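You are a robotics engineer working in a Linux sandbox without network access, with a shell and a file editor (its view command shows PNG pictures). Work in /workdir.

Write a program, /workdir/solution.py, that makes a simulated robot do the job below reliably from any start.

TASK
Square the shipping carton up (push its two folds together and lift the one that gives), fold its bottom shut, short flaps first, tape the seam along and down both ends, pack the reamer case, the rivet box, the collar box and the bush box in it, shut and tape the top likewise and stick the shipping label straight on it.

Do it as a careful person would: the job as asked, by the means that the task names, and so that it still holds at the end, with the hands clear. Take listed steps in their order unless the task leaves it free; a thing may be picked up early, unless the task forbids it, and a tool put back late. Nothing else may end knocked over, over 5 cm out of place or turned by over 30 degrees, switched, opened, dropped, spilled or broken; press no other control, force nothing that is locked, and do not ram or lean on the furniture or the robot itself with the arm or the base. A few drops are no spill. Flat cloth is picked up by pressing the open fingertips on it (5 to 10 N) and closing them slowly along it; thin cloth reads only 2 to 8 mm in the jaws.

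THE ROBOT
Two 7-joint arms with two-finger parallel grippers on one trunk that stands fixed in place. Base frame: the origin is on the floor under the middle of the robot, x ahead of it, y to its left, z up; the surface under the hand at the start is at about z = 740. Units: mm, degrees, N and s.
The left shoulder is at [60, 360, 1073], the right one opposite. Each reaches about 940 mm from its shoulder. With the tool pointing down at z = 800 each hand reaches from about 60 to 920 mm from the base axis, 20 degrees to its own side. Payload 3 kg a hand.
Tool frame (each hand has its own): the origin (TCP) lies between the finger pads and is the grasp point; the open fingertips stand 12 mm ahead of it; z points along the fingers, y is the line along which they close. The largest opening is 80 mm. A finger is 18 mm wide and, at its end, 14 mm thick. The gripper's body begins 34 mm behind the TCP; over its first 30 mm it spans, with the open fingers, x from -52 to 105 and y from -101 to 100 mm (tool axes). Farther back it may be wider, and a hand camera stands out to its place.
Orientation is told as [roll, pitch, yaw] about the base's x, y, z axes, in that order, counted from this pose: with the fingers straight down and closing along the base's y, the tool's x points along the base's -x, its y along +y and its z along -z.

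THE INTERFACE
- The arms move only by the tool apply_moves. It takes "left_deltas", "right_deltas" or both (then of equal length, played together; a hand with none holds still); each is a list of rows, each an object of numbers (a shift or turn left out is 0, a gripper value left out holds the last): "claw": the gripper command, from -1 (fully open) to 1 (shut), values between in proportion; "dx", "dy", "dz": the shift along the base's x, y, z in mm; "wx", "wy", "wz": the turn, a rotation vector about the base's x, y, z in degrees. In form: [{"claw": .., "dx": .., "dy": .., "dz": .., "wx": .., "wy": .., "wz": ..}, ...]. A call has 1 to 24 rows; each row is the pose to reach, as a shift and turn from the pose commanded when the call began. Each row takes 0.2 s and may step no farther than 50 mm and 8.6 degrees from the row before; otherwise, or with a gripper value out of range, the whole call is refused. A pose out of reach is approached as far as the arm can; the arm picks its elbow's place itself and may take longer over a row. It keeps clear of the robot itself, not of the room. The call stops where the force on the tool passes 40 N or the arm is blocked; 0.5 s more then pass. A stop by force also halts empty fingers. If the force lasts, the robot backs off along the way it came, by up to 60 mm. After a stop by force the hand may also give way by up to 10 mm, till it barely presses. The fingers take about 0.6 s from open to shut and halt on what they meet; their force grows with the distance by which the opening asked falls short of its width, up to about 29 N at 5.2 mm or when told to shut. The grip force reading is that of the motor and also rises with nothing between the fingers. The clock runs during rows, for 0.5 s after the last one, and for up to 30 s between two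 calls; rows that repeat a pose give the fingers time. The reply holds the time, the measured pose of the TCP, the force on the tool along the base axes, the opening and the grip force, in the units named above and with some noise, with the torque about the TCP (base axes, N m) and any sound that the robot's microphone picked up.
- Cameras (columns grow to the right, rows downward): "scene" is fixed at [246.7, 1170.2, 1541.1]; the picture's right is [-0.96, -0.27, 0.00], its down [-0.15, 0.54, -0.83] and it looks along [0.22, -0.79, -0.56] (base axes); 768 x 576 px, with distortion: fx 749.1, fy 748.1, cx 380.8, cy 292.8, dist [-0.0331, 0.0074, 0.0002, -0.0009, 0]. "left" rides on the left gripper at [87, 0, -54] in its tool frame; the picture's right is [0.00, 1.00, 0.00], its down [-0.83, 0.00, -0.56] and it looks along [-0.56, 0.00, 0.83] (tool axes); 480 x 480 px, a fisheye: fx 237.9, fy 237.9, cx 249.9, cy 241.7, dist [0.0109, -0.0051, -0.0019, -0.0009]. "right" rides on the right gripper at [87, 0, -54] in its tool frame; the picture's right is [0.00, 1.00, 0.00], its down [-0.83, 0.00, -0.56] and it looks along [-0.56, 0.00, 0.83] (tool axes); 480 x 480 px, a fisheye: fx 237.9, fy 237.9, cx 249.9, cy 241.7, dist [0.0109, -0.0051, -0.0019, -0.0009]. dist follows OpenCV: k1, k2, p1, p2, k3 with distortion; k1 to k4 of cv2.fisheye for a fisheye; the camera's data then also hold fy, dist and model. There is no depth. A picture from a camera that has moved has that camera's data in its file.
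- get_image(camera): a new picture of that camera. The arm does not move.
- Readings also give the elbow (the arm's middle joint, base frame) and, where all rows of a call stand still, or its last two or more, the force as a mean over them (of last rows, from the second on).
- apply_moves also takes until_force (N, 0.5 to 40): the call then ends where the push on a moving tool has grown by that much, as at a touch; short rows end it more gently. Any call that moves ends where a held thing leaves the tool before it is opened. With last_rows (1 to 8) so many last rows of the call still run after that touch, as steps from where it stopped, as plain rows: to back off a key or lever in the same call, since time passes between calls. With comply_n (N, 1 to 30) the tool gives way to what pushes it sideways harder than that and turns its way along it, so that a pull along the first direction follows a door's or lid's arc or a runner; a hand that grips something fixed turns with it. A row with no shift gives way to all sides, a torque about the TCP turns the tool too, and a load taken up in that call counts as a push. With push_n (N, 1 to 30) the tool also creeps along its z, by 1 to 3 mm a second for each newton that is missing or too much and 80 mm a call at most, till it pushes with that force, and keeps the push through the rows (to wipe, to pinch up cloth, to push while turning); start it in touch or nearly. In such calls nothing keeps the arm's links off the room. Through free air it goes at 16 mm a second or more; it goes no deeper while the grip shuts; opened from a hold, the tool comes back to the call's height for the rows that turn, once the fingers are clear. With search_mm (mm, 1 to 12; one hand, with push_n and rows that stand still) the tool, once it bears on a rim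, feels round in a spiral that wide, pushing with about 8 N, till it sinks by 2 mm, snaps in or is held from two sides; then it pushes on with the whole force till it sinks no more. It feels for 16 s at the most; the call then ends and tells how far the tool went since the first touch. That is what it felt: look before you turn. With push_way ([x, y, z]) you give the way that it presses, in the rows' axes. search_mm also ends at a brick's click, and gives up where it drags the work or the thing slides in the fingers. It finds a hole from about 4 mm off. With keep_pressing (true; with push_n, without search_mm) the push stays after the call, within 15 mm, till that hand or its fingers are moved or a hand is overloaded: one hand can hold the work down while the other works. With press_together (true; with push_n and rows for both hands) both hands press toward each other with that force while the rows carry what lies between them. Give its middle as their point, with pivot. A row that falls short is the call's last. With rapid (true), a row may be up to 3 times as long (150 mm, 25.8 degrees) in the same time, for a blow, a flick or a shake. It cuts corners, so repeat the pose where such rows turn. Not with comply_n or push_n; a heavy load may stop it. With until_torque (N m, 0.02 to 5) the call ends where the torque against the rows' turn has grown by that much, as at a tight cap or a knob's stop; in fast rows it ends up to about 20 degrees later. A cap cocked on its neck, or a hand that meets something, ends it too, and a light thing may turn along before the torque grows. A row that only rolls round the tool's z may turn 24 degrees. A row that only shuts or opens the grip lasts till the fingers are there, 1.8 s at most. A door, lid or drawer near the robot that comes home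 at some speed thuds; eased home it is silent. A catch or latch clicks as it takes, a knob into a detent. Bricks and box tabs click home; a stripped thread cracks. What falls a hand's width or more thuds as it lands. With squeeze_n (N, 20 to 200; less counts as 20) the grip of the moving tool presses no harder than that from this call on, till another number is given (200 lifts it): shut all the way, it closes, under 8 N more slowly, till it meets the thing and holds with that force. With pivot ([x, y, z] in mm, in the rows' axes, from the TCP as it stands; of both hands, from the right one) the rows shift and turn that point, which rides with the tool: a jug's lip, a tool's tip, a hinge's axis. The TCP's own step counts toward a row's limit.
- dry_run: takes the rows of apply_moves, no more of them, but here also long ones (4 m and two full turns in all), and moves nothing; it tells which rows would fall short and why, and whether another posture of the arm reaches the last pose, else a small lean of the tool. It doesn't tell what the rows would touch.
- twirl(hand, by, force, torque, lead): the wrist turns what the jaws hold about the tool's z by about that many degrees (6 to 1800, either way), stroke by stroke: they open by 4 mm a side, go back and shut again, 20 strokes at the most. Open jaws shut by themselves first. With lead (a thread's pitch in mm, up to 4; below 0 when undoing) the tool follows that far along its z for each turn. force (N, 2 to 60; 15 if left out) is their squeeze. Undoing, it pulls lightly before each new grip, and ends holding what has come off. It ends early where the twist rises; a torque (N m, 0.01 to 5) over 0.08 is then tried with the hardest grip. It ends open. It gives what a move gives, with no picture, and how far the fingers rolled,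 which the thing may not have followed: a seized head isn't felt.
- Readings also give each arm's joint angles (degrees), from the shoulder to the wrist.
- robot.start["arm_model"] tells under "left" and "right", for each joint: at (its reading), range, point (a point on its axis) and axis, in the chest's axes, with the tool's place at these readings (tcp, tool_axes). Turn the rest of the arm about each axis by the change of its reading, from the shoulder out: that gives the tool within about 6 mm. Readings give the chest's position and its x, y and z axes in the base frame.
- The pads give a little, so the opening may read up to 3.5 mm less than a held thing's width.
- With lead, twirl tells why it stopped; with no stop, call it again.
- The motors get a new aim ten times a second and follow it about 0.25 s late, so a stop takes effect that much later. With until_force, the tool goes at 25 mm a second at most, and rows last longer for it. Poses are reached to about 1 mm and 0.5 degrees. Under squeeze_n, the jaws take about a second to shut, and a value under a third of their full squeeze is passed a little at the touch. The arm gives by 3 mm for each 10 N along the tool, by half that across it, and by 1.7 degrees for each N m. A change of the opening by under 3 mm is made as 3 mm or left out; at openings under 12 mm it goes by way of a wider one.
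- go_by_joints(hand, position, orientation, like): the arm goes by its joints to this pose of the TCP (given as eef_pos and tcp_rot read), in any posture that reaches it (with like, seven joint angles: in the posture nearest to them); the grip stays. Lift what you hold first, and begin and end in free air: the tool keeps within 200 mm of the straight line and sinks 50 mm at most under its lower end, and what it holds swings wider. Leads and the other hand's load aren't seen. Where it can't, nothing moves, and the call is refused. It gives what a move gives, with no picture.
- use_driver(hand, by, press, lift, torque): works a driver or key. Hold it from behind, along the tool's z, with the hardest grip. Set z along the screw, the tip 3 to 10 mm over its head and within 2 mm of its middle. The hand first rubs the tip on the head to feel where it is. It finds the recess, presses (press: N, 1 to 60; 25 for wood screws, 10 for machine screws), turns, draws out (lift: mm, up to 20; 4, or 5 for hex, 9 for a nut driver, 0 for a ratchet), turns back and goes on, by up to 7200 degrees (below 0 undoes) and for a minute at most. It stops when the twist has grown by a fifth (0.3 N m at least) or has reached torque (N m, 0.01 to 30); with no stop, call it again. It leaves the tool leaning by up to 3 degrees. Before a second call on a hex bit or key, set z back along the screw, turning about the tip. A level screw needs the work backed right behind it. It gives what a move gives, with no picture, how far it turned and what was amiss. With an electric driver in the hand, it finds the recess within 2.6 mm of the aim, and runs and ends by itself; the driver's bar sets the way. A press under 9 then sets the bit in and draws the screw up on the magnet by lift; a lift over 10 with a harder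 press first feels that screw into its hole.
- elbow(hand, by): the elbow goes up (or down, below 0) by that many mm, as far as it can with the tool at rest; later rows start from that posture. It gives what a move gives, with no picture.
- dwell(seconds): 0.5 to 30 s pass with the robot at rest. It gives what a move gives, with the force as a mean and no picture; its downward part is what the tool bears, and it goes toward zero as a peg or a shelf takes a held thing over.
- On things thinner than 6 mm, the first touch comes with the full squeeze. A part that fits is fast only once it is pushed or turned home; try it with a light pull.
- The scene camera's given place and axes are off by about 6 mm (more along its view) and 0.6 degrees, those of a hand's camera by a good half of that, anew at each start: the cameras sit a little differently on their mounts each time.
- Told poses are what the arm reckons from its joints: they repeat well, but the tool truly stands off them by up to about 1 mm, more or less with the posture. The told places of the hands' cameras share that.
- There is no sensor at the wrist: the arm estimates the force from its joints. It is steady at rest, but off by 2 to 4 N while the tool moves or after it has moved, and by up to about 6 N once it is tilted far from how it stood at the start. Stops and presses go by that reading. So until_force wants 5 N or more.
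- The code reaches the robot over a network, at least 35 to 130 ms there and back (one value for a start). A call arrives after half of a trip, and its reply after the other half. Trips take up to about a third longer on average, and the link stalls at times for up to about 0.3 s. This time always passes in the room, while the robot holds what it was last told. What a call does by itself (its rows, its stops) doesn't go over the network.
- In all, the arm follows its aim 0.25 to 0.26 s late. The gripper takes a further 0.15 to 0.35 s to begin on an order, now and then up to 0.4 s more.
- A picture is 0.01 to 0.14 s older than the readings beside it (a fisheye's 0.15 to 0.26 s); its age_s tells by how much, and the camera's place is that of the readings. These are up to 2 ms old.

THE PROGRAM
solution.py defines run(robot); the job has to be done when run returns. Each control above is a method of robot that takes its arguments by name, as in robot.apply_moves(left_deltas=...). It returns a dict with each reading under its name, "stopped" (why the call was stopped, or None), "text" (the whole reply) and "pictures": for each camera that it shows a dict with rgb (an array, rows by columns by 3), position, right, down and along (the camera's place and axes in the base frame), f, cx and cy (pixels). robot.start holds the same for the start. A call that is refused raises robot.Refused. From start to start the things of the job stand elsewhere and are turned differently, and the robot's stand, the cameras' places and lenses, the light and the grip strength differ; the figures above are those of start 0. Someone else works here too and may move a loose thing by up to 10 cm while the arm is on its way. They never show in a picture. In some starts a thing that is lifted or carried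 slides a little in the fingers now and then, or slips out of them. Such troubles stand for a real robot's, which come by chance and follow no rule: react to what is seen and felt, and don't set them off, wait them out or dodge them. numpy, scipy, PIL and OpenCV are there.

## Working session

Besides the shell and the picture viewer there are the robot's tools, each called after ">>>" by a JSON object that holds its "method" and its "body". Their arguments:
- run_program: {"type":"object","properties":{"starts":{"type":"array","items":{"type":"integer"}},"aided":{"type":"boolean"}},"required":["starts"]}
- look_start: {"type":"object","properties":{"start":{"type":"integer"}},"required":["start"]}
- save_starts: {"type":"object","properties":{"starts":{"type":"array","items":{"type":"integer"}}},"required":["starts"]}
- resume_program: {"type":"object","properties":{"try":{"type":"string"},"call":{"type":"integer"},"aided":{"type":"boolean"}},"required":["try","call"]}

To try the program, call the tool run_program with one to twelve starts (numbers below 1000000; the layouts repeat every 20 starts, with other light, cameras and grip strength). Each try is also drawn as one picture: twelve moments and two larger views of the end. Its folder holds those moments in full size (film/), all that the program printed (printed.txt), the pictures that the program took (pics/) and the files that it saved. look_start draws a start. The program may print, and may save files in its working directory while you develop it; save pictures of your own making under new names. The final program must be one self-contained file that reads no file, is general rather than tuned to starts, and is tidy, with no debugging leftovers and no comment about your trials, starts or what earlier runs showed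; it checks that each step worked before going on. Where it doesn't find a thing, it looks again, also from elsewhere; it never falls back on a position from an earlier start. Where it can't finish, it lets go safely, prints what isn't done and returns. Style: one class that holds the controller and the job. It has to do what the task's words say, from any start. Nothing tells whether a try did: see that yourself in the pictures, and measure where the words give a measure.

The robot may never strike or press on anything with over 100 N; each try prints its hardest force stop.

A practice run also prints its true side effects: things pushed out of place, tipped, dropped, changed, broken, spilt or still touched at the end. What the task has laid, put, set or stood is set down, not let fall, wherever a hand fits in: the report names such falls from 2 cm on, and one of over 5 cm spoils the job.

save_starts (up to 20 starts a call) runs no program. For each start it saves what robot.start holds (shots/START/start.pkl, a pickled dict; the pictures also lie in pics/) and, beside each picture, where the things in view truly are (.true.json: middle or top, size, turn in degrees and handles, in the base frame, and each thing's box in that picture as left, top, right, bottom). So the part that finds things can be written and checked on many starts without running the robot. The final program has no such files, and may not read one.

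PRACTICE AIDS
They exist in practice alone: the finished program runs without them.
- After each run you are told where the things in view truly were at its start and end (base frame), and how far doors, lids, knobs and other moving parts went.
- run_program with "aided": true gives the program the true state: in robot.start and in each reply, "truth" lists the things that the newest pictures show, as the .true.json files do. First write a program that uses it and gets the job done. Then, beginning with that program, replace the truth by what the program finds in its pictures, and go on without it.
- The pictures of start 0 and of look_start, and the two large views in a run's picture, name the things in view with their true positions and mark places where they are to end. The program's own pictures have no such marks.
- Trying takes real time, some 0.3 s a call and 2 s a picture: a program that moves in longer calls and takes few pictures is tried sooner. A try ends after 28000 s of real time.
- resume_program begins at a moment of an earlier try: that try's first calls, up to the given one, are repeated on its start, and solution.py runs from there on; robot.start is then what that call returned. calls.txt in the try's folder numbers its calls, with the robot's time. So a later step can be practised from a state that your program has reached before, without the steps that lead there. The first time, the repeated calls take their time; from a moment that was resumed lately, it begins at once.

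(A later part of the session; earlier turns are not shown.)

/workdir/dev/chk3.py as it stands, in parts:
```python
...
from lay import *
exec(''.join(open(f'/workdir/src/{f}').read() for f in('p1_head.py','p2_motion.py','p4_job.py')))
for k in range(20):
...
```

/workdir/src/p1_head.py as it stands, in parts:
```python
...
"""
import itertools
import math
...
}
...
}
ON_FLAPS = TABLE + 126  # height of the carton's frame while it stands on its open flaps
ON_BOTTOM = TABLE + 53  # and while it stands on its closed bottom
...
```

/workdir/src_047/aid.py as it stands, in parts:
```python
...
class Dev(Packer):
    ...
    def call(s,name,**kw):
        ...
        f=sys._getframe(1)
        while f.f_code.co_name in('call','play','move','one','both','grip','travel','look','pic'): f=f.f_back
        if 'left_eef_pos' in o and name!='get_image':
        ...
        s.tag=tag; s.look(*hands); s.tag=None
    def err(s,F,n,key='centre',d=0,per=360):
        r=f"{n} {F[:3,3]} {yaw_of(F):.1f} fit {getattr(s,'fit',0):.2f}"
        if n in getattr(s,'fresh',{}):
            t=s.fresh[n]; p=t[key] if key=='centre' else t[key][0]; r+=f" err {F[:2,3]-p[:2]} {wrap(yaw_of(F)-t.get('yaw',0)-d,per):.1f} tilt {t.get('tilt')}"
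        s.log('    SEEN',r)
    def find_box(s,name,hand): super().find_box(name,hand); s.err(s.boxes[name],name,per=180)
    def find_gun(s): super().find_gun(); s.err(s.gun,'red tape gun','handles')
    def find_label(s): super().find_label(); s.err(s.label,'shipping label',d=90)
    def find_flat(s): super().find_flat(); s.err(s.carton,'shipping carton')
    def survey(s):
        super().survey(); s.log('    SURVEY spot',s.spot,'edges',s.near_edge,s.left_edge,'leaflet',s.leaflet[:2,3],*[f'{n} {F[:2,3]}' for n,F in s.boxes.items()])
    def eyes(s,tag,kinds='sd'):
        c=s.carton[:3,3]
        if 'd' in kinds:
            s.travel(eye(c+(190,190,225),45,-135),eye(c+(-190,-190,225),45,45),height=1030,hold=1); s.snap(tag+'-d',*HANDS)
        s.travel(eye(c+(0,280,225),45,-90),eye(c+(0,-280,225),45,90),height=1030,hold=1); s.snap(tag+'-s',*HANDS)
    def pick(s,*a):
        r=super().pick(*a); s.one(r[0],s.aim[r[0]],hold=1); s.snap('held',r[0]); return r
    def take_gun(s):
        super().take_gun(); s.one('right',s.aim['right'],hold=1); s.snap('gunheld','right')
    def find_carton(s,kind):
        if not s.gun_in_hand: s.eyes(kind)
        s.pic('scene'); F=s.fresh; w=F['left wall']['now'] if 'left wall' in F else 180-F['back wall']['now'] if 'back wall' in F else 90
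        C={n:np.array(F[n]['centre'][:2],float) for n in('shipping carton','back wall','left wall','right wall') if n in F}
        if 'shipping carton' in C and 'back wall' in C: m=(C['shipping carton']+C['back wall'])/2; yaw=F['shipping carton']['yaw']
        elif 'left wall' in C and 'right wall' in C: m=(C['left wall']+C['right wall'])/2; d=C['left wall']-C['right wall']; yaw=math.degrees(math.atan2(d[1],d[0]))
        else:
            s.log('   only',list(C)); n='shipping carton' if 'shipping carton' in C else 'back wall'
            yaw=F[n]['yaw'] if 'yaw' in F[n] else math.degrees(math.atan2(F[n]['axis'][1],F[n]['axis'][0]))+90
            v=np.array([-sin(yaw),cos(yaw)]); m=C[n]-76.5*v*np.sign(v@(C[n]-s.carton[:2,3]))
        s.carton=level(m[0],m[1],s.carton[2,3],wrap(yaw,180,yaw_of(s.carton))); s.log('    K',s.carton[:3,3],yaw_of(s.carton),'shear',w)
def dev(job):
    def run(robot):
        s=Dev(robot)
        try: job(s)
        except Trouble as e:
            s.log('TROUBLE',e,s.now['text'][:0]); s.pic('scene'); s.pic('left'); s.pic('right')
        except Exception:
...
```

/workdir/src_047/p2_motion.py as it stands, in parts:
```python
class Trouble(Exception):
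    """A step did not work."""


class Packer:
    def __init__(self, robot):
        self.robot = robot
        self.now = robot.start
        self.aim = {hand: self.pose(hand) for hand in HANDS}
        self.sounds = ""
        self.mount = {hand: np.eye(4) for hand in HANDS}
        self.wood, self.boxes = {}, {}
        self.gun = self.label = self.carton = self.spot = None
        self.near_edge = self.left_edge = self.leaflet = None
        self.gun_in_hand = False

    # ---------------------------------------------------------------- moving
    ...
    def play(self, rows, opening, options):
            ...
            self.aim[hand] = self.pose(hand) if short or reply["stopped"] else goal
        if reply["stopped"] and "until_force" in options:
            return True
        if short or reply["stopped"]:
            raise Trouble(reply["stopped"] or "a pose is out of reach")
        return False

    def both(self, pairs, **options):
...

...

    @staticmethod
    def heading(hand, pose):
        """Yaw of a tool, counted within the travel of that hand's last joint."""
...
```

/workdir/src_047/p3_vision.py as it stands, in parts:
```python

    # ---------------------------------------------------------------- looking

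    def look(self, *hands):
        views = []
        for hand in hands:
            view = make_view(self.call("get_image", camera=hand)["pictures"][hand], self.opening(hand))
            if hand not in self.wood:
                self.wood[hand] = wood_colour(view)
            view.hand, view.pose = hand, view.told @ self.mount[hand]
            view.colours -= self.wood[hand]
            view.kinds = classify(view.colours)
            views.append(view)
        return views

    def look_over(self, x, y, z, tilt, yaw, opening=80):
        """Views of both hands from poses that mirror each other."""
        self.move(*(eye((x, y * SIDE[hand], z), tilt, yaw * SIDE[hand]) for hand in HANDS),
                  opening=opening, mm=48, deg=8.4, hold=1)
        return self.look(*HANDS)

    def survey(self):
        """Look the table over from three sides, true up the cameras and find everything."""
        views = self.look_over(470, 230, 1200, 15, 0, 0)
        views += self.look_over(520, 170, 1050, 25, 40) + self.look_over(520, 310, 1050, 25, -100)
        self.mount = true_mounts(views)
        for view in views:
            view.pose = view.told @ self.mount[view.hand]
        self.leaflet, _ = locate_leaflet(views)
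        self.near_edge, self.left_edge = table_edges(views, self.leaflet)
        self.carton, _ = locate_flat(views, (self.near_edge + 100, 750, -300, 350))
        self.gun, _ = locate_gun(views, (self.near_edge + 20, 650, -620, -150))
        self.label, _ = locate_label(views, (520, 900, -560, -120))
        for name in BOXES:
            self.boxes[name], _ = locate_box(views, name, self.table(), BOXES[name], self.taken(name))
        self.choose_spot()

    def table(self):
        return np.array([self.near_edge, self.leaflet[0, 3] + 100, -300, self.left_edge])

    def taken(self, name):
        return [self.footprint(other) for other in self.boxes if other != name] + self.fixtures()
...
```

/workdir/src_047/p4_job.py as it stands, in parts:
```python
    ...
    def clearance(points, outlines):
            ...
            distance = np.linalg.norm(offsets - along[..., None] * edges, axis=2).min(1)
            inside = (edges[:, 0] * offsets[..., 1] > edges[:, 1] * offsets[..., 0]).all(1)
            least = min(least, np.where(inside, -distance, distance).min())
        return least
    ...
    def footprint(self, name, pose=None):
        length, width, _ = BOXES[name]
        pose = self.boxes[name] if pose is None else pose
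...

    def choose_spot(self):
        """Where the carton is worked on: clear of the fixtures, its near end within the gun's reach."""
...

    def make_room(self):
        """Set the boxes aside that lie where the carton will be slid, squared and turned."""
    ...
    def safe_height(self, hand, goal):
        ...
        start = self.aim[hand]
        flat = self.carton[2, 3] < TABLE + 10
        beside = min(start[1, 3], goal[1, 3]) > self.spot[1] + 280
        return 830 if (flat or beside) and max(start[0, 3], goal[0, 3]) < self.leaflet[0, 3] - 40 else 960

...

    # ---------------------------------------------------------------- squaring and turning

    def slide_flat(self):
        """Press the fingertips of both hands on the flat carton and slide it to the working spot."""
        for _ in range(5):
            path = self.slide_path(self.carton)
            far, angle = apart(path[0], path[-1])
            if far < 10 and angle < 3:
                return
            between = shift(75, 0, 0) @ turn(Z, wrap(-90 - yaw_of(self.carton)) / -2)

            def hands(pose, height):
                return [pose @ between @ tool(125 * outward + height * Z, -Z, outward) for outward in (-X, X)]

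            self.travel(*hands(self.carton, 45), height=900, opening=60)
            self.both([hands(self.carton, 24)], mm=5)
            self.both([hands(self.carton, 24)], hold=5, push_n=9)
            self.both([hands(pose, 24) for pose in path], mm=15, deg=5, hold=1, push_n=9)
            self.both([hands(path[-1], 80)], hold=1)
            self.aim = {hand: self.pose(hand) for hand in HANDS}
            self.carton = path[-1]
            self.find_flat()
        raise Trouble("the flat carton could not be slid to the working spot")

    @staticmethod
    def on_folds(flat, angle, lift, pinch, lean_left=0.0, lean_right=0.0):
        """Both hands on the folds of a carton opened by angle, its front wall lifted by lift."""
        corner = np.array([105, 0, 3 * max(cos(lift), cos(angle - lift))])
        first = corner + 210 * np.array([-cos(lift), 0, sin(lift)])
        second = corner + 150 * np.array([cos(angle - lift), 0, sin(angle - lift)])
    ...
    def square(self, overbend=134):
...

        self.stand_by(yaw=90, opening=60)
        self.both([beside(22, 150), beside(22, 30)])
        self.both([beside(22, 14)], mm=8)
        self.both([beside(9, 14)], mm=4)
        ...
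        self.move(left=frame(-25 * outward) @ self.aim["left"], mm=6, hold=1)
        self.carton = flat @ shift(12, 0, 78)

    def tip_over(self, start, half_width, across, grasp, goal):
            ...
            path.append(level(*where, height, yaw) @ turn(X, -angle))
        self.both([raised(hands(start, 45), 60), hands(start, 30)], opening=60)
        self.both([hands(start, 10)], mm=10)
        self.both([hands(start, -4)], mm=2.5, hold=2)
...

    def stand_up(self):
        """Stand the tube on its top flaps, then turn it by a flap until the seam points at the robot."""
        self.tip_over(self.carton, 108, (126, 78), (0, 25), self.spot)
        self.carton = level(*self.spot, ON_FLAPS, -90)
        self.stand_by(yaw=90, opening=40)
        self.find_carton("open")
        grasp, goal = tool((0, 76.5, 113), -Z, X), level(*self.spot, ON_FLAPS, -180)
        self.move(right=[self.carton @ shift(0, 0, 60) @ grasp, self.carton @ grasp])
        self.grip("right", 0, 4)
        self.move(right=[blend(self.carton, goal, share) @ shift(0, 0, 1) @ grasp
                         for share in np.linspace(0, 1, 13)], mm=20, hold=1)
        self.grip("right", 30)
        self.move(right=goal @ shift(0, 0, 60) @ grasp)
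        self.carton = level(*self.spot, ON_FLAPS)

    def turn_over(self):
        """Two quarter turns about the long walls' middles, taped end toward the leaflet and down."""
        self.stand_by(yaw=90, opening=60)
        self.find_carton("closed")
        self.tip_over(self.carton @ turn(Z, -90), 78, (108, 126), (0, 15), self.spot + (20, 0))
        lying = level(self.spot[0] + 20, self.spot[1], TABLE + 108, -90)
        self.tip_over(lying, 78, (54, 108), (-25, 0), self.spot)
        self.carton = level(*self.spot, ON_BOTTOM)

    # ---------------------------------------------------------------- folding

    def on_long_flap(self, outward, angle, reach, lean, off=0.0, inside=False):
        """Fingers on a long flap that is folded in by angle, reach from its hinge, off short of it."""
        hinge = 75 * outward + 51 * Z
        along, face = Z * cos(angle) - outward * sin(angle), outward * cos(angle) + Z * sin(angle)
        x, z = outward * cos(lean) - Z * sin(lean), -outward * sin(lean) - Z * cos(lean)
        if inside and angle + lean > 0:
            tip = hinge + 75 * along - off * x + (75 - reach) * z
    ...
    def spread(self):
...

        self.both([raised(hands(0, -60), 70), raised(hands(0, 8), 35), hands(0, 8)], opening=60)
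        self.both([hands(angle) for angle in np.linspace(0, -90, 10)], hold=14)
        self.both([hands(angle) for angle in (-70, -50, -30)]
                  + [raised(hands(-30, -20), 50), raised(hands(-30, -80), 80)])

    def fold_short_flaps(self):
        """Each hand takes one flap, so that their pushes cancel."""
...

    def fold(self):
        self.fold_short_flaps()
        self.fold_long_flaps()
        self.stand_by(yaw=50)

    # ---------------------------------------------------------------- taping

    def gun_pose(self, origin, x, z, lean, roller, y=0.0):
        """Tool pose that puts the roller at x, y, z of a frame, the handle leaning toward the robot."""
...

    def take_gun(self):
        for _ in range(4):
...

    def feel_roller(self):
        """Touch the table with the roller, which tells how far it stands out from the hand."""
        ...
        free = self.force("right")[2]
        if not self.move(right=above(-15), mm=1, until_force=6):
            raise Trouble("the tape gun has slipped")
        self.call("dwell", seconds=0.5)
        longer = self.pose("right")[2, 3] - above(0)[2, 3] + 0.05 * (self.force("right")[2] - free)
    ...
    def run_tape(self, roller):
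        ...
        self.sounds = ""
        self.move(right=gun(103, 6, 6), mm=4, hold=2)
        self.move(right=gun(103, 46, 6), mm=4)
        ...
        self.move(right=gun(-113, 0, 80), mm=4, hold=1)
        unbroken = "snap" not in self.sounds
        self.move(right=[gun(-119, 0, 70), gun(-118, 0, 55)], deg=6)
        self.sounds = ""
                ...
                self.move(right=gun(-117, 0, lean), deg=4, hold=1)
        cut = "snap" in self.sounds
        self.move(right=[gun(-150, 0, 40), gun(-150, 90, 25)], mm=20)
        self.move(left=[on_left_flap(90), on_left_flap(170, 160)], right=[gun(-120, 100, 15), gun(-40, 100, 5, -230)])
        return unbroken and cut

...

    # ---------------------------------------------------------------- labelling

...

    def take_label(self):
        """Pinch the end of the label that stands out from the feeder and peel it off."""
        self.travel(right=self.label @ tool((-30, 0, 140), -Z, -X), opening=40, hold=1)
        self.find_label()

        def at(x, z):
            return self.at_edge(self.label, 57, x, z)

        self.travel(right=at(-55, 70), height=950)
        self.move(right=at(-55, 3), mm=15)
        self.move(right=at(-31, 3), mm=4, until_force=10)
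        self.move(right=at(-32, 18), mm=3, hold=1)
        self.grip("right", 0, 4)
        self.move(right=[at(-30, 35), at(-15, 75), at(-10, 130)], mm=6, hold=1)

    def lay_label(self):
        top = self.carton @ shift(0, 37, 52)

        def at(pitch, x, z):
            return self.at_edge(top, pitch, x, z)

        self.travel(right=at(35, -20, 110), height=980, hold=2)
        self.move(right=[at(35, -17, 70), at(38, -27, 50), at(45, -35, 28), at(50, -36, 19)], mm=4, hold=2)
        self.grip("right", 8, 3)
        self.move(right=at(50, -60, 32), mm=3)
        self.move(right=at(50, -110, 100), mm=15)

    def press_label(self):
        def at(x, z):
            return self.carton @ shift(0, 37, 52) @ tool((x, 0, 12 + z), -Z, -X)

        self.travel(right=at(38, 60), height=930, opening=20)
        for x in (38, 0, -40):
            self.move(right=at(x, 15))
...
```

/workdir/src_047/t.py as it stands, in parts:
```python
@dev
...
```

```bash
cd /workdir/src; python3 - <<'E'
def sub(f,a,b):
    s=open(f).read(); assert s.count(a)==1,(f,a,s.count(a)); open(f,'w').write(s.replace(a,b))
def cut(f,a,b,new):
    s=open(f).read(); i=s.index(a); j=s.index(b,i) if b else len(s); open(f,'w').write(s[:i]+new+s[j:])
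sub('p2_motion.py','''        self.wood, self.boxes = {}, {}
        self.gun = self.label = self.carton = self.spot = None
        self.near_edge = self.left_edge = self.leaflet = None
        self.gun_in_hand = False
''','''        self.wood, self.boxes, self.sizes = {}, {}, dict(BOXES)
        self.gun = self.gun_home = self.label = self.carton = self.spot = None
        self.near_edge = self.left_edge = self.leaflet = None
        self.foot = None  # how far the squared carton reaches below its middle
        self.load = {}  # what a hand holds, as the way to put it down
''')
open('p3_vision.py','w').write('''
    # ---------------------------------------------------------------- looking

    def look(self, *hands):
        views = []
        for hand in hands:
            view = make_view(self.call("get_image", camera=hand)["pictures"][hand], self.opening(hand))
            if hand not in self.wood:
                self.wood[hand] = wood_colour(view)
            view.hand, view.pose = hand, view.told @ self.mount[hand]
            view.colours -= self.wood[hand]
            view.kinds = classify(view.colours)
            views.append(view)
        return views

    def look_over(self, x, y, z, tilt, yaw, opening=80):
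        """Views of both hands from poses that mirror each other."""
        self.travel(*(eye((x, y * SIDE[hand], z), tilt, yaw * SIDE[hand]) for hand in HANDS),
                    height=980 if self.foot is None else 1040, opening=opening, hold=1)
        return self.look(*HANDS)

    def seek(self, name, locate, least, views, window, wide=None):
        """What locate finds in the views; where nothing fits, search the table from other places."""
        found, fit = locate(views, window)
        for outlook in OUTLOOKS:
            if fit < least:
                found, fit = locate(self.look_over(*outlook), self.table() if wide is None else wide)
        require(fit >= least, f"the {name} cannot be found")
        return found

    def table(self):
        return np.array([self.near_edge, self.leaflet[0, 3] + 130, -650, self.left_edge])

    def survey(self):
        """Look the table over from three sides, true up the cameras and find everything."""
        views = self.look_over(470, 230, 1200, 15, 0, 0)
        views += self.look_over(520, 170, 1050, 25, 40) + self.look_over(520, 310, 1050, 25, -100)
        self.mount = true_mounts(views)
        for view in views:
            view.pose = view.told @ self.mount[view.hand]
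        self.leaflet = self.seek("leaflet", locate_leaflet, 0.3, views, (600, 900, -150, 200), (500, 1000, -400, 400))
        self.near_edge, self.left_edge = table_edges(views, self.leaflet)
        self.find_flat(views, (self.near_edge + 100, 750, -300, 350), 0.35)
        self.find_gun(views, (self.near_edge + 20, 650, -620, -150), 0.35)
        self.find_label(views, (520, 900, -560, -120), 0.2)
        for name in BOXES:
            self.find_box(name, views, self.table() + (0, 0, 350, 0), 0.17)
        self.choose_spot()

    def find_flat(self, views, window, least=0.4):
        self.carton = self.seek("flat carton", locate_flat, least, views, window)

    def find_label(self, views, window, least=0.3):
        self.label = self.seek("label", locate_label, least, views, window)

    def find_gun(self, views, window, least=0.4):
        def locate(views, window):
            return max((locate_gun(views, window, side) for side in (1, -1)), key=lambda found: found[1])

        self.gun = self.seek("tape gun", locate, least, views, window)

    def find_box(self, name, views, window=None, least=0.35):
        """Find a box, which lies flat unless it has tumbled on to a side or an end."""
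        taken = self.obstacles(name)

        def locate(views, window):
            pose, fit = locate_box(views, name, window, BOXES[name], taken)
            options = [(fit + 0.1, fit, pose, BOXES[name])]
            for size in (np.take(BOXES[name], order) for order in ((0, 2, 1), (1, 2, 0)) if name in self.tumbled):
                pose, fit = locate_box(views, name, window, size, taken)
                options.append((fit, fit, pose, size))
            _, fit, pose, size = max(options, key=lambda option: option[0])
            return (pose, size), fit

        window = around(self.boxes[name][:, 3], 120) if window is None else window
        self.boxes[name], self.sizes[name] = self.seek(name, locate, least, views, window)

    def find_carton(self, flaps):
        """Look at the squared carton from two corners, and from the sides if it is not as expected.

        Returns the views, with the flap angles and the shear that they show.
        """
        hands, views = [hand for hand in HANDS if hand not in self.load], []
        for x, y, tilt, yaw in ((195, 195, 52, -135), (0, 280, 45, -90)):
            self.travel(**{hand: eye(self.carton[:3, 3] + (x * SIDE[hand], y * SIDE[hand], 225), tilt,
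                                     yaw + 180 * (hand == "right")) for hand in hands}, height=1030, hold=1)
            views += self.look(*hands)
            pose, angles, shear, fit = locate_carton(views, self.carton, -self.foot, flaps)
            if len(views) > 1 and fit > 0.3 and np.abs(angles - flaps).max() < 25:
                break
        require(fit > 0.26, "the carton cannot be found")
        self.carton = pose
        return SimpleNamespace(views=views, long_flaps=angles[:2], short_flaps=angles[2:], shear=shear)
''')
sub('p2_motion.py','''    """A step did not work."""
''','''    """A step did not work."""


def require(condition, complaint):
    if not condition:
        raise Trouble(complaint)
''')
sub('p2_motion.py','''        self.foot = None''','''        self.tumbled = set()
        self.foot = None''')
sub('p2_motion.py','''        if reply["stopped"] and "until_force" in options:
            return True
        if short or reply["stopped"]:
            raise Trouble(reply["stopped"] or "a pose is out of reach")
        return False
''','''        stop = (reply["stopped"] or "").split(";")[0]
        touched = "as much as was asked" in stop
        require(touched or not stop, stop)
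        require(touched or not short, "a pose is out of reach")
        return touched
''')
P='p4_job.py'
sub(P,'''            inside = (edges[:, 0] * offsets[..., 1] > edges[:, 1] * offsets[..., 0]).all(1)
''','''            inside = np.ptp(1 * (edges[:, 0] * offsets[..., 1] > edges[:, 1] * offsets[..., 0]), axis=1) == 0
''')
sub(P,'length, width, _ = BOXES[name]','length, width, _ = self.sizes[name]')
sub(P,'''    def choose_spot(self):''','''    def obstacles(self, name):
        """Outlines of all that stands on the table besides one box."""
        walls = [] if self.foot is None else [rectangle(self.carton, -108, 108, -78, 78)]
        return [self.footprint(other) for other in self.boxes if other != name] + self.fixtures() + walls

    def choose_spot(self):''')
cut(P,'    def make_room(self):','    # ---------------------------------------------------------------- squaring','''    def swept(self):
        """Outlines of where the carton and the hands will be while it is slid, squared, turned and packed."""
        here = level(*self.spot, TABLE)
        outlines = [rectangle(here, -160, 160, -270, 100), rectangle(here, -100, 100, 0, 140),
                    rectangle(here, -45, 45, 0, 155)]
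        if self.foot is None:
            outlines += [rectangle(pose, -105, 255, -126, 126) for pose in self.slide_path(self.carton)]
        return outlines

    def in_the_way(self, name):
        return self.clearance(self.rim(self.footprint(name)), self.swept()) < 8 or not self.packable(name)

    def packable(self, name, box=None):
        """Whether the left hand can take a box for packing, with the open carton beside it."""
        box = self.boxes[name] if box is None else box
        return self.reaches("left", box) and self.best_grasp("left", name, True, box).room > 4

    def make_room(self):
        """Set the boxes aside that lie in the way or could not be taken for packing."""
        self.stand_by()
        views = self.look(*HANDS)
        for name in self.boxes:
            self.find_box(name, views, least=0.17)
        for _ in range(10):
            blocking = [name for name in self.boxes if self.in_the_way(name)]
            if not blocking:
                return
            self.set_aside(min(blocking, key=lambda name: self.best_grasp("left", name, False).cost
                               - 0.2 * self.boxes[name][1, 3]))
        raise Trouble("the boxes could not be moved out of the way")

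    def reaches(self, hand, box):
        return all(262 < self.stretch(hand, frame(box[:3, 3] + height * Z, DOWN)) < 790 for height in (0, 100))

    def free_place(self, hand, name):
        others = [self.footprint(other) for other in self.boxes if other != name]
        swept, options = self.swept(), []
        for x, y, yaw in itertools.product(np.arange(self.near_edge + 50, 760, 15),
                                           np.arange(self.spot[1] + 130, self.left_edge - 30, 15), (0, 90)):
            pose = level(x, y, TABLE + self.sizes[name][2], yaw)
            rim = self.rim(self.footprint(name, pose), 4)
            room = min(self.clearance(rim, others) - 30, self.clearance(rim, self.fixtures()[3:]) - 50,
                       rim[:, 0].min() - self.near_edge - 20, self.left_edge - rim[:, 1].max() - 20)
            if room > -20 and self.reaches(hand, pose):
                options.append((min(room, 8) - 0.01 * (abs(y - self.left_edge) + abs(x - self.spot[0] - 50) / 4), pose))
        for _, pose in sorted(options, key=lambda option: -option[0]):
            if self.clearance(self.rim(self.footprint(name, pose)), swept) > 15 and self.packable(name, pose):
                return pose
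        raise Trouble(f"there is no free place for the {name}")

    # ---------------------------------------------------------------- handling the boxes

    def hand_room(self, pose, carton):
        """Room between the hand's body and the gun, the feeder, the leaning leaflet and a carton's flaps."""
        outlines = self.fixtures()[:4] + ([] if carton is None else [rectangle(carton, -112, 112, -138, 138)])
        x, y, z = place(np.linalg.inv(self.leaflet) @ pose, HAND_CORNERS).T
        return min(np.where(np.abs(y) < 225, 0.59 * z - 0.81 * x - 4, np.inf).min(),
                   self.clearance(self.rim(place(pose, HAND_CORNERS), 3), outlines))

    def best_grasp(self, hand, name, packing, box=None):
        """The best grasp on a box: shallow and at its set place for packing, else deep and anywhere.

        A grip names the size that the jaws span and how far toward the camera they take it.
        """
        box, size, depth = self.boxes[name] if box is None else box, self.sizes[name], 9 if packing else 18
        grips = [(1, offset) for offset in (0, -8, 8, -16, 16)] + [(0, 0)] * (size[0] <= 70)
        carton = self.carton if self.foot else level(*self.spot, TABLE) if packing else None
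        obstacles, options = self.obstacles(name), []
        for (across, offset), way in itertools.product([PACKED[name][0]] if packing else grips, (-1, 1)):
            middle, reach = box @ turn(Z, 90 * (1 - across)) @ shift(way * offset, 0, 0), size[across] / 2 + 22
            finger_room = self.clearance(self.rim(rectangle(middle, -10, 10, -reach, reach), 3), obstacles)
            for lean in (0, -5, 5, -10, 10):
                upright = middle @ tool((0, 0, 12 - depth + abs(lean) / 4), -Z, way * X)
                room = min(finger_room, self.hand_room(upright @ turn(X, lean), carton))
                cost = (30 * max(0, 8 - room) + abs(self.heading(hand, upright) + 40 * SIDE[hand]) / 4
                        + 2 * abs(lean) + 3 * abs(offset) * (not packing) + 50 * (1 - across))
                options.append(SimpleNamespace(cost=cost, room=room, upright=upright, pose=upright @ turn(X, lean),
                                               span=size[across], depth=depth))
        return min(options, key=lambda option: option.cost)

    def hand_for(self, name):
        hand = "left" if self.reaches("left", self.boxes[name]) else "right"
        if hand == "right":
            self.travel(left=frame((430, 640, 1120), DOWN), height=1040)
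        return hand

    def hover(self, name, packing):
        """Bring a hand over a box and follow it until it is seen where it was expected."""
        for _ in range(5):
            hand, before = self.hand_for(name), self.boxes[name]
            grasp = self.best_grasp(hand, name, packing)
            above = shift(0, 0, 90 if grasp.room > 0 or not self.foot else 250) @ grasp.upright
            self.travel(**{hand: above}, height=self.safe_height(hand, above), opening=min(80, grasp.span + 16), hold=1)
            self.find_box(name, self.look(hand))
            if apart(before, self.boxes[name])[0] < 15:
                return hand, self.best_grasp(hand, name, packing)
            if hand == "right":
                self.stand_by([hand])
        raise Trouble(f"the {name} does not stay in one place")

    def pick(self, hand, name, grasp):
        """Grasp a box and lift it. Returns the tool's pose in the frame of the box's top."""
        start = shift(0, 0, grasp.depth + 8) @ grasp.pose
        self.travel(**{hand: start}, height=self.safe_height(hand, start), opening=min(80, grasp.span + 16), mm=25)
        require(not self.one(hand, grasp.pose, mm=5, hold=1, until_force=10), f"the fingers missed the {name}")
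        require(abs(self.grip(hand, 0, 3) - grasp.span) < 5, f"the fingers did not close on the {name}")
        box, held = self.boxes[name], np.linalg.inv(self.boxes[name]) @ grasp.upright
        self.load[hand] = name, lambda: self.set_down(hand, name, held, box)
        self.one(hand, shift(0, 0, 45) @ grasp.upright, mm=15)
        require(self.opening(hand) > grasp.span - 5, f"the {name} slipped out")
        return held

    def safe_height(self, hand, goal):
        """Low over the boxes for a way that stays clear of the carton and the leaflet, else above everything."""
        start = self.aim[hand]
        if apart(start, frame((*goal[:2, 3], start[2, 3]), goal[:3, :3]))[0] < 20 > apart(start, goal)[1]:
            return 0
        beside = self.foot is None or min(start[1, 3], goal[1, 3]) > self.spot[1] + 260
        if beside and max(start[0, 3], goal[0, 3]) < self.leaflet[0, 3] - 40:
            return 830
        return max(960, TABLE + 2 * (self.foot or 0) + 60)

    def release(self, hand, extra):
        self.grip(hand, min(80, self.opening(hand) + extra))
        del self.load[hand]

    def set_down(self, hand, name, held, box):
        pose = max((box @ turn(Z, half) @ held for half in (0, 180)),
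                   key=lambda pose: min(8, self.hand_room(pose, self.carton if self.foot else None))
                   - abs(self.heading(hand, pose) + 40 * SIDE[hand]) / 120)
        self.travel(**{hand: shift(0, 0, 16) @ pose}, height=self.safe_height(hand, pose))
        self.one(hand, shift(0, 0, -1) @ pose, mm=4, hold=1, until_force=8)
        self.release(hand, 14)
        self.one(hand, shift(0, 0, 90) @ pose, hold=1)
        self.boxes[name] = box

    def set_aside(self, name):
        hand, grasp = self.hover(name, False)
        require(grasp.room > -4, f"there is no room to grasp the {name}")
        goal = self.free_place(hand, name)
        self.set_down(hand, name, self.pick(hand, name, grasp), goal)
        self.find_box(name, self.look(hand))
        if hand == "right":
            self.stand_by([hand])

''')
cut(P,'    def slide_flat(self):','    @staticmethod\n    def on_folds','''    def slide_flat(self):
        """Press the fingertips of both hands on the flat carton and slide it to the working spot."""
        def hands(pose, height):
            return [pose @ between @ tool(125 * outward + height * Z, -Z, outward) for outward in (-X, X)]

        for _ in range(8):
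            before, between = self.carton, shift(75, 0, 0) @ turn(Z, wrap(-90 - yaw_of(self.carton)) / -2)
            self.travel(*hands(before, 160), height=900, opening=60, hold=1)
            self.find_flat(self.look(*HANDS), around(place(before, (75, 0, 0)), 120))
            path = self.slide_path(self.carton)
            far, angle = apart(path[0], path[-1])
            if far < 10 and angle < 3:
                return
            if apart(before, self.carton)[0] > 20:
                if any(self.in_the_way(name) for name in self.boxes):
                    self.make_room()
                continue
            self.both([hands(self.carton, 45)])
            self.both([hands(self.carton, 24)], mm=5)
            self.both([hands(self.carton, 24)], hold=5, push_n=9)
            self.both([hands(pose, 24) for pose in path], mm=15, deg=5, hold=1, push_n=9)
            self.both([hands(path[-1], 80)], hold=1)
            self.aim = {hand: self.pose(hand) for hand in HANDS}
            self.carton = path[-1]
        raise Trouble("the flat carton could not be slid to the working spot")

''')
sub(P,'''        flat = self.carton

        def beside''','''        self.foot = None
        self.make_room()
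        self.slide_flat()
        flat = self.carton

        def beside''')
sub(P,'''        self.carton = flat @ shift(12, 0, 78)
''','''        self.carton, self.foot = flat @ shift(12, 0, 78) @ turn(X, 90), 126
        try:
            require(abs(self.find_carton(OPEN).shear) < 9, "the carton did not stay square")
        except Trouble:
            self.carton, self.foot = flat, None
            raise
''')
sub(P,'''        self.both([raised(hands(start, 45), 60), hands(start, 30)], opening=60)
''','''        self.stand_by(yaw=90, opening=60)
        self.both([raised(hands(start, 45), 60), hands(start, 30)])
''')
cut(P,'    def stand_up(self):','    # ---------------------------------------------------------------- folding','''    def stand_up(self):
        """Stand the tube on its top flaps."""
        self.tip_over(self.carton @ turn(X, -90), 108, (126, 78), (0, 25), self.spot)
        self.carton = level(*self.spot, TABLE + self.foot, -90)
        self.find_carton(OPEN)

    def swing_round(self):
        """Turn the carton by a flap until its seam will point at the robot."""
        grasp, goal = tool((0, 76.5, 113), -Z, X), level(*self.spot, TABLE + self.foot, -180)
        self.stand_by(yaw=90, opening=40)
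        self.move(right=[self.carton @ shift(0, 0, 60) @ grasp, self.carton @ grasp])
        require(self.grip("right", 0, 4) < 6, "the fingers missed the flap")
        self.move(right=[blend(self.carton, goal, share) @ shift(0, 0, 1) @ grasp
                         for share in np.linspace(0, 1, 13)], mm=20, hold=1)
        self.grip("right", 30)
        self.move(right=goal @ shift(0, 0, 60) @ grasp)
        self.carton = goal @ turn(Z, 180)
        self.find_carton(OPEN)

    def lay_down(self):
        """First quarter turn, about the long walls' middles: the taped end goes toward the leaflet."""
        self.tip_over(self.carton @ turn(Z, -90), 78, (108, 126), (0, 15), self.spot + (20, 0))
        self.carton = level(self.spot[0] + 20, self.spot[1], TABLE + 108) @ turn(Y, 90)
        self.find_carton(CLOSED)

    def set_upright(self):
        """Second quarter turn: the taped end goes down."""
        self.tip_over(self.carton @ turn(Y, -90) @ turn(Z, -90), 78, (54, 108), (-25, 0), self.spot)
        self.carton, self.foot = level(*self.spot, TABLE + 53), 53
        self.find_carton(OPEN)

''')
sub(P,'''        self.both([raised(hands(0, -60), 70), raised(hands(0, 8), 35), hands(0, 8)], opening=60)
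''','''        self.stand_by(yaw=90, opening=60)
        self.both([raised(hands(0, -60), 70), raised(hands(0, 8), 35), hands(0, 8)])
''')
sub(P,'''raised(hands(-30, -80), 80)])
''','''raised(hands(-30, -80), 80)])
        require(self.find_carton(SPREAD).long_flaps.max() < -25, "the long flaps did not stay bent out")
''')
cut(P,'    def fold(self):','    # ---------------------------------------------------------------- taping','''    def fold(self):
        self.stand_by(yaw=90)
        self.fold_short_flaps()
        self.fold_long_flaps()
        seen = self.find_carton(FOLDED)
        require(seen.long_flaps.min() > 25 and seen.short_flaps.min() > 50, "the flaps did not stay folded")

''')
cut(P,'    def take_gun(self):','    def feel_roller','''    def hover_gun(self):
        """Bring the right hand over the gun and follow it until it is seen where it was expected."""
        for _ in range(5):
            before = self.gun
            self.travel(right=shift(0, 0, 190) @ self.gun @ shift(35, 0, 0) @ GUN_GRIP, opening=56, hold=1)
            self.find_gun(self.look("right"), around(before[:, 3], 120))
            if apart(before, self.gun)[0] < 25:
                return
        raise Trouble("the tape gun does not stay in one place")

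    def take_gun(self):
        self.hover_gun()
        grasp = self.gun @ GUN_GRIP
        self.move(right=shift(0, 0, 45) @ grasp)
        require(not self.move(right=grasp, mm=5, hold=1, until_force=10), "the fingers missed the tape gun")
        require(abs(self.grip("right", 0, 4) - 22) < 3, "the fingers did not close on the tape gun")
        self.load["right"] = "tape gun", self.return_gun
        if self.gun_home is None:
            self.gun_home = self.gun
        self.move(right=raised([grasp], 30) + raised([grasp], 230), mm=25)

    def return_gun(self):
        grasp = self.gun_home @ GUN_GRIP
        self.move(right=raised([grasp], 230) + raised([grasp], 15))
        self.move(right=shift(0, 0, -1) @ grasp, mm=4, hold=1, until_force=12)
        self.release("right", 34)
        self.gun = self.gun_home
        self.hover_gun()
        far, angle = apart(self.gun, self.gun_home)
        require(far < 25 and angle < 12, "the tape gun is not back in its place")
        self.gun_home = None

''')
sub(P,'''        if not self.move(right=above(-15), mm=1, until_force=6):
            raise Trouble("the tape gun has slipped")
''','''        require(self.move(right=above(-15), mm=1, until_force=6), "the tape gun has slipped")
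''')
sub(P,'''        self.sounds = ""
        self.move(right=gun(103, 6, 6)''','''        self.move(right=gun(103, 6, 6)''')
sub(P,'''        unbroken = "snap" not in self.sounds
''','')
sub(P,'''        cut = "snap" in self.sounds
''','')
cut(P,'        return unbroken and cut','    # ---------------------------------------------------------------- labelling','''
    def is_taped(self):
        seen = self.find_carton(CLOSED)
        return seen.long_flaps.min() > 62 and taped_share(seen.views, self.carton) > 0.6

    def tape(self):
        self.stand_by(yaw=50)
        self.take_gun()
        roller = self.feel_roller()
        self.find_carton(FOLDED)
        self.stand_by(["left"], yaw=50)
        self.run_tape(roller)
        self.return_gun()
        require(self.is_taped(), "the tape does not run along the seam and down both ends")

    # ---------------------------------------------------------------- packing

    def in_carton(self, name):
        """Tool poses that release a box in the carton and that hold it clear above the flaps."""
        _, point, camera, pitch = PACKED[name]
        pose = self.carton @ tool(point, -Z, camera) @ turn(Y, pitch)
        return shift(0, 0, self.sizes[name][2] - BOXES[name][2]) @ pose, shift(0, 0, 165 - point[2]) @ pose

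    def pack(self, name):
        """Lower a box into the carton, the hand's body between the short flaps or over the long ones."""
        self.stand_by(["right"], yaw=50)
        for _ in range(4):
            if self.packable(name):
                hand, grasp = self.hover(name, True)
                if hand == "left" and grasp.room > 0:
                    break
            self.set_aside(name)
        else:
            raise Trouble(f"there is no room to grasp the {name}")
        self.pick(hand, name, grasp)
        pose, over = self.in_carton(name)
        self.travel(left=over, height=over[2, 3])
        self.move(left=shift(0, 0, -55) @ over, mm=20)
        self.move(left=pose, mm=5, hold=1, until_force=12)
        require(self.aim["left"][2, 3] < pose[2, 3] + 12, f"the {name} does not go into the carton")
        self.release("left", 8)
        del self.boxes[name]
        self.move(left=over, mm=20, hold=1)
        views = self.look("left")
        pose, _, _, fit = locate_carton(views, self.carton, -self.foot, SPREAD, 15)
        if fit < 0.3 or apart(pose, self.carton)[0] > 3 or not self.boxes:
            self.find_carton(SPREAD)

''')
cut(P,'    def take_label(self):',None,'''    def take_label(self):
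        """Pinch the end of the label that stands out from the feeder and peel it off."""
        def at(x, z):
            return self.at_edge(self.label, 57, x, z)

        for _ in range(5):
            before = self.label
            self.travel(right=self.label @ tool((-30, 0, 140), -Z, -X), opening=40, hold=1)
            self.find_label(self.look("right"), around(before[:, 3], 120))
            if apart(before, self.label)[0] < 25:
                break
        self.travel(right=at(-55, 70), height=950)
        self.move(right=at(-55, 3), mm=15)
        self.move(right=at(-31, 3), mm=4, until_force=10)
        self.move(right=at(-32, 18), mm=3, hold=1)
        self.grip("right", 0, 4)
        self.move(right=[at(-30, 35), at(-15, 75), at(-10, 130)], mm=6, hold=1)
        _, still_there = locate_label(self.look("right"), around(self.label[:, 3], 20))
        require(still_there < 0.3, "the label stayed on its feeder")

    def label_place(self):
        return self.carton @ shift(0, 36.5, 52)

    def lay_label(self):
        """Let the label's free end stick first, then draw it out straight and lay it down."""
        def at(pitch, x, z):
            return self.at_edge(self.label_place(), pitch, x - 4, z)

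        self.travel(right=at(35, -20, 110), height=980, hold=2)
        self.move(right=[at(35, -17, 70), at(38, -27, 50), at(45, -35, 28), at(50, -36, 19)], mm=4, hold=2)
        self.grip("right", 8, 3)
        self.move(right=at(50, -60, 32), mm=3)
        self.move(right=at(50, -110, 100), mm=15)

    def press_label(self):
        def at(x, z):
            return self.label_place() @ tool((x, 0, 12 + z), -Z, -X)

        self.travel(right=at(38, 60), height=930, opening=20)
        for x in (38, 0, -40):
            self.move(right=at(x, 15))
            self.move(right=at(x, -8), mm=3, until_force=7)
            self.move(right=at(x, 15))
        self.move(right=at(0, 130), opening=80, hold=1)
        seen, fit = locate_label(self.look("right"), around(self.carton[:, 3], 80), 106, 0)
        require(fit > 0.35 and abs(wrap(yaw_of(seen) - yaw_of(self.carton), 180)) < 6,
                "the label does not lie straight on the carton")

    def stick_label(self):
        self.stand_by(yaw=50)
        self.take_label()
        self.lay_label()
        self.press_label()

    # ---------------------------------------------------------------- the job

    def let_go(self):
        """After a mishap: put down what is still held, open the hands and draw them clear."""
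        for hand, (name, put_down) in list(self.load.items()):
            if self.opening(hand) > 10:
                self.one(hand, shift(0, 0, max(0, 1000 - self.aim[hand][2, 3])) @ self.aim[hand], mm=20)
                put_down()
            else:
                self.tumbled.add(name)
                del self.load[hand]
        self.move(self.aim["left"], self.aim["right"], opening=70, hold=2)
        self.move(*(self.aim[hand] @ shift(0, 0, -50 * (self.aim[hand][2, 3] < 1020)) for hand in HANDS), mm=15)
        self.stand_by(yaw=50, height=1040)

    def attempt(self, step, tries=4):
        for remaining in reversed(range(tries)):
            try:
                return step()
            except (Trouble, self.robot.Refused) as trouble:
                print(f"Trouble: {trouble}")
                self.let_go()
                if not remaining:
                    raise

    def work(self):
        plan = [
            ("square the carton up", [self.survey, self.square]),
            ("fold the bottom shut", [self.stand_up, self.swing_round, self.spread, self.fold]),
            ("tape the bottom", [self.tape]),
            ("turn the carton over", [self.lay_down, self.set_upright, self.spread]),
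            *((f"pack the {name}", [functools.partial(self.pack, name)]) for name in PACKED),
            ("shut the top", [self.fold]),
            ("tape the top", [self.tape]),
            ("stick the label on", [self.stick_label, self.stand_by]),
        ]
        for index, (_, steps) in enumerate(plan):
            try:
                for step in steps:
                    self.attempt(step)
            except (Trouble, self.robot.Refused):
                print("Not done: " + "; ".join(task for task, _ in plan[index:]))
                return
        print("The carton is packed, taped and labelled.")
''')
sub('p1_head.py','import itertools','import functools\nimport itertools')
cut('p1_head.py','ON_FLAPS =','WALLS =','')
open('final.py','w').write('''

def run(robot):
    Packer(robot).work()
''')
# ---- aid
cut('aid.py','    def err(s','def dev(job)','''    def err(s,F,n,key='centre',d=0,per=360):
        r=f"{n} {F[:3,3]} {yaw_of(F):.1f} fit {s.fits}"
        if n in getattr(s,'fresh',{}):
            t=s.fresh[n]; p=t[key] if key=='centre' else t[key][0]; r+=f" err {F[:2,3]-p[:2]} {wrap(yaw_of(F)-t.get('yaw',0)-d,per):.1f} tilt {t.get('tilt')}"
        s.log('    SEEN',r)
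    def seek(s,name,locate,*a):
        s.fits=[]
        def l(*b):
            r=locate(*b); s.fits.append(round(float(r[1]),2)); return r
        try: return super().seek(name,l,*a)
        except Trouble: s.log('    NOT FOUND',name,s.fits); raise
    def find_box(s,name,*a,**k): super().find_box(name,*a,**k); s.err(s.boxes[name],name,per=180)
    def find_gun(s,*a): super().find_gun(*a); s.err(s.gun,'red tape gun','handles')
    def find_label(s,*a): super().find_label(*a); s.err(s.label,'shipping label',d=90)
    def find_flat(s,*a): super().find_flat(*a); s.err(s.carton,'shipping carton')
    def survey(s):
        super().survey(); s.log('    SURVEY spot',s.spot,'edges',s.near_edge,s.left_edge,'leaflet',s.leaflet[:2,3])
    def find_carton(s,flaps):
        before=s.carton; s.fresh={}; s.T={k:v for k,v in s.T.items() if 'wall' not in k and 'flap' not in k and k!='shipping carton'}
        try: r=super().find_carton(flaps)
        finally: s.log('    CARTON',*[f"{p[:2,3]} yaw {math.degrees(math.atan2(-p[0,1],p[1,1])):.1f} moved {apart(p,before)[0]:.0f} flaps {fl.astype(int)} shear {sh:.0f} fit {fit:.2f};" for p,fl,sh,fit in LAST],s.truth_carton(LAST[-1][0]) if LAST else ''); LAST.clear()
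        if flaps==CLOSED: s.log('    TAPE',taped_share(r.views,s.carton))
        return r
    def truth_carton(s,p):
        T=s.T; r=''
        for a,b in (('shipping carton','back wall'),('left wall','right wall')):
            if a in T and b in T: r=f"err {p[:2,3]-(np.array(T[a]['centre'][:2])+T[b]['centre'][:2])/2}"; break
        return r+' '+' '.join(sorted(''.join(w[0] for w in n.split()).replace('bbf','Bb').replace('btf','Bt').replace('bw','Bw')+f"={t['now']:.0f}" for n,t in T.items() if 'now' in t and ('flap' in n or n=='left wall')))
    def let_go(s):
        import sys; s.log('MISHAP',sys.exc_info()[1]); s.pic('scene'); s.snap('mishap',*HANDS); super().let_go()
    def attempt(s,step,*a):
        s.log('STEP',getattr(step,'__name__',None) or step.args,f'#{s.n}'); return super().attempt(step,*a)
LAST=[]
_locate_carton=locate_carton
def locate_carton(*a):
    r=_locate_carton(*a); LAST.append(r); return r
''')
sub('aid.py',"'travel','look','pic')","'travel','look','pic','release')")
open('t.py','w').write('''@dev
def run(s):
    s.work(); s.pic('scene')
''')
E
./mk; cd ../dev; cat > d4.py <<'E'
from off import *
import json
LAY=json.loads(open('/workdir/src/lay.py').read().split('=',1)[1].strip().strip("'").strip('"')) if 0 else None
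ns={}; exec(open('/workdir/src/lay.py').read(),ns); D=json.loads(ns['LAY'])
class R:
    start={h+k:v for h in HANDS for k,v in (('_eef_pos',[400,0,1000]),('_tcp_rot',[0,0,0]))}
def setup(k):
    s=Packer(R); T=D[str(k)]; L=T['leaflet']
    def tf(n,dz=0,dyaw=0,key='centre'):
        t=T[n]; p=t[key] if key=='centre' else t[key][0]; return level(p[0],p[1],p[2]+dz,t['yaw']+dyaw)
    s.leaflet=level(*L['centre'][:2],740,L['yaw']+90)@shift(-L['size'][1]/2,0,0); s.gun=tf('red tape gun',key='handles'); s.label=tf('shipping label',0,90)
    s.near_edge=s.leaflet[0,3]-430; s.left_edge=min(T[n]['centre'][1] for n in T if 'tray' in n)-130; s.boxes={n:tf(n,BOXES[n][2]/2) for n in BOXES}; s.choose_spot()
    s.carton=tf('shipping carton',-2); return s
if __name__=='__main__':
  for k in range(20):
    s=setup(k); t=time.time(); out=[]
    try:
      for _ in range(10):
        blocking=[n for n in s.boxes if s.in_the_way(n)]
        if not blocking: break
        n=min(blocking,key=lambda n:s.best_grasp('left',n,False).cost-0.2*s.boxes[n][1,3]); h='left' if s.reaches('left',s.boxes[n]) else 'right'
        g=s.best_grasp(h,n,False); sw=s.clearance(s.rim(s.footprint(n)),s.swept())<8
        s.boxes[n]=s.free_place(h,n); out.append(f"{n[:3]}{'' if sw else '*'} {h[0]} room {g.room:.0f}")
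    except Trouble as e: out.append(str(e))
    print(k,s.spot.round(),s.left_edge,out,'| pack room',[round(s.best_grasp('left',n,True).room) for n in s.boxes],f'{time.time()-t:.1f}s')
E
python3 d4.py
```

```text
0 [560. 145.] 620.0 ['col l room 48', 'rea l room 60'] | pack room [79, 30, 41, 105] 1.0s
1 [485. 159.] 620.0 ['rea l room 71', 'riv r room 124'] | pack room [8, 13, 79, 124] 1.4s
2 [560.  10.] 470.0 ['col l room 18', 'riv l room 115'] | pack room [37, 56, 34, 61] 1.2s
3 [520.  46.] 520.0 ['col* r room 79', 'bus* l room 37', 'rea l room 20'] | pack room [21, 11, 20, 89] 2.0sTraceback (most recent call last):
  File "/workdir/dev/d4.py", line 16, in <module>
    s=setup(k); t=time.time(); out=[]
  File "/workdir/dev/d4.py", line 8, in setup
    s=Packer(R); T=D[str(k)]; L=T['leaflet']
                   ~^^^^^^^^
KeyError: '4'
```

```bash
cd /workdir/dev; head -c 1500 lay.py; echo; head -c 1500 c6.py
```

```text
import json,glob,os,numpy as np
def folder(k): return sorted(glob.glob(f'/workdir/runs/03[456]_start{k}'))[-1]
def truth(k):
    T={}
    for f in glob.glob(f'/workdir/shots/{k}/pics/*.true.json'):
        d=json.load(open(f))
        for t in (d if isinstance(d,list) else d.get('things',d.get('truth'))): T[t['name'].replace('shipping carton ','')]=t
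    p=folder(k)+'/truth.json'
    if os.path.exists(p): T.update(json.load(open(p)))
    return T
def pics(k): return [f for f in sorted(glob.glob(folder(k)+'/pics/*.png')) if '/000_' not in f]

from off import *
M=pickle.load(open('mounts.pkl','rb'))
def err(F,p,yaw,per=180): return f"{F[0,3]-p[0]:+.0f},{F[1,3]-p[1]:+.0f},{wrap(yaw_of(F)-yaw,per):+.0f}"
def one(k):
    T=lay.truth(k); V=survey_views(k,M[k]); S=V[:6]; s=f'{k:2}'; t0=time.time(); h='  '; H=len(V)>12
    def e(F,n,key='centre',d=0,per=360):
        if n not in T: return '?'
        p=T[n][key]; return err(F,p if key=='centre' else p[0],T[n]['yaw']+d,per)
    L,sc=locate_leaflet(S)
    if 'leaflet' in T: l=T['leaflet']; R=level(*l['centre'][:2],740,l['yaw']+90)@shift(-l['size'][1]/2,0,0); s+=f" leaf {err(L,R[:,3],yaw_of(R))} {sc:.2f}"
    near,left=table_edges(S,L); s+=f' E{near:.0f},{left:.0f}'
    F,sc=locate_flat(S,(near+100,750,-300,350)); s+=f" flat {e(F,'shipping carton')} {sc:.2f}"
    if H: F,sc=locate_flat([V[8]],around(place(F,(75,0,0)),110)); h+=f" flat {e(F,'shipping carton')} {sc:.2f}"
    F,sc=locate_gun(S,(near+20,650,-620,-150)); s+=f" gun {e(F,'red tape gun','handles')} {sc:.2f}"
    if H: F,sc=locate_gun([V[6]],around(F[:,3],110)); h+=f" gun {e(F,'red tape gun','handles')} {sc:.2f}"
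    F,sc=locate_label(S,(520,900,-560,-120)); s+=f" lab {e(F,'shipping label',d=90)} {sc:.2f}"
    if H: F,sc=locate_label([V[7]],around(F[:,3],110)); h+=f" lab {e(F,'shipping label',d=90)} {sc:.2f}"
    for i,n in enumerate(('reamer case','rivet box','collar box','bush box')):
        F,sc=locate_box(S,n,(near,L[0,3]+20,-250,left),BOXES[n],[rectangle(L,0,200,-215,215)]); s+=f" {n[:3]} {e(F,n,per=180)} {sc:
```

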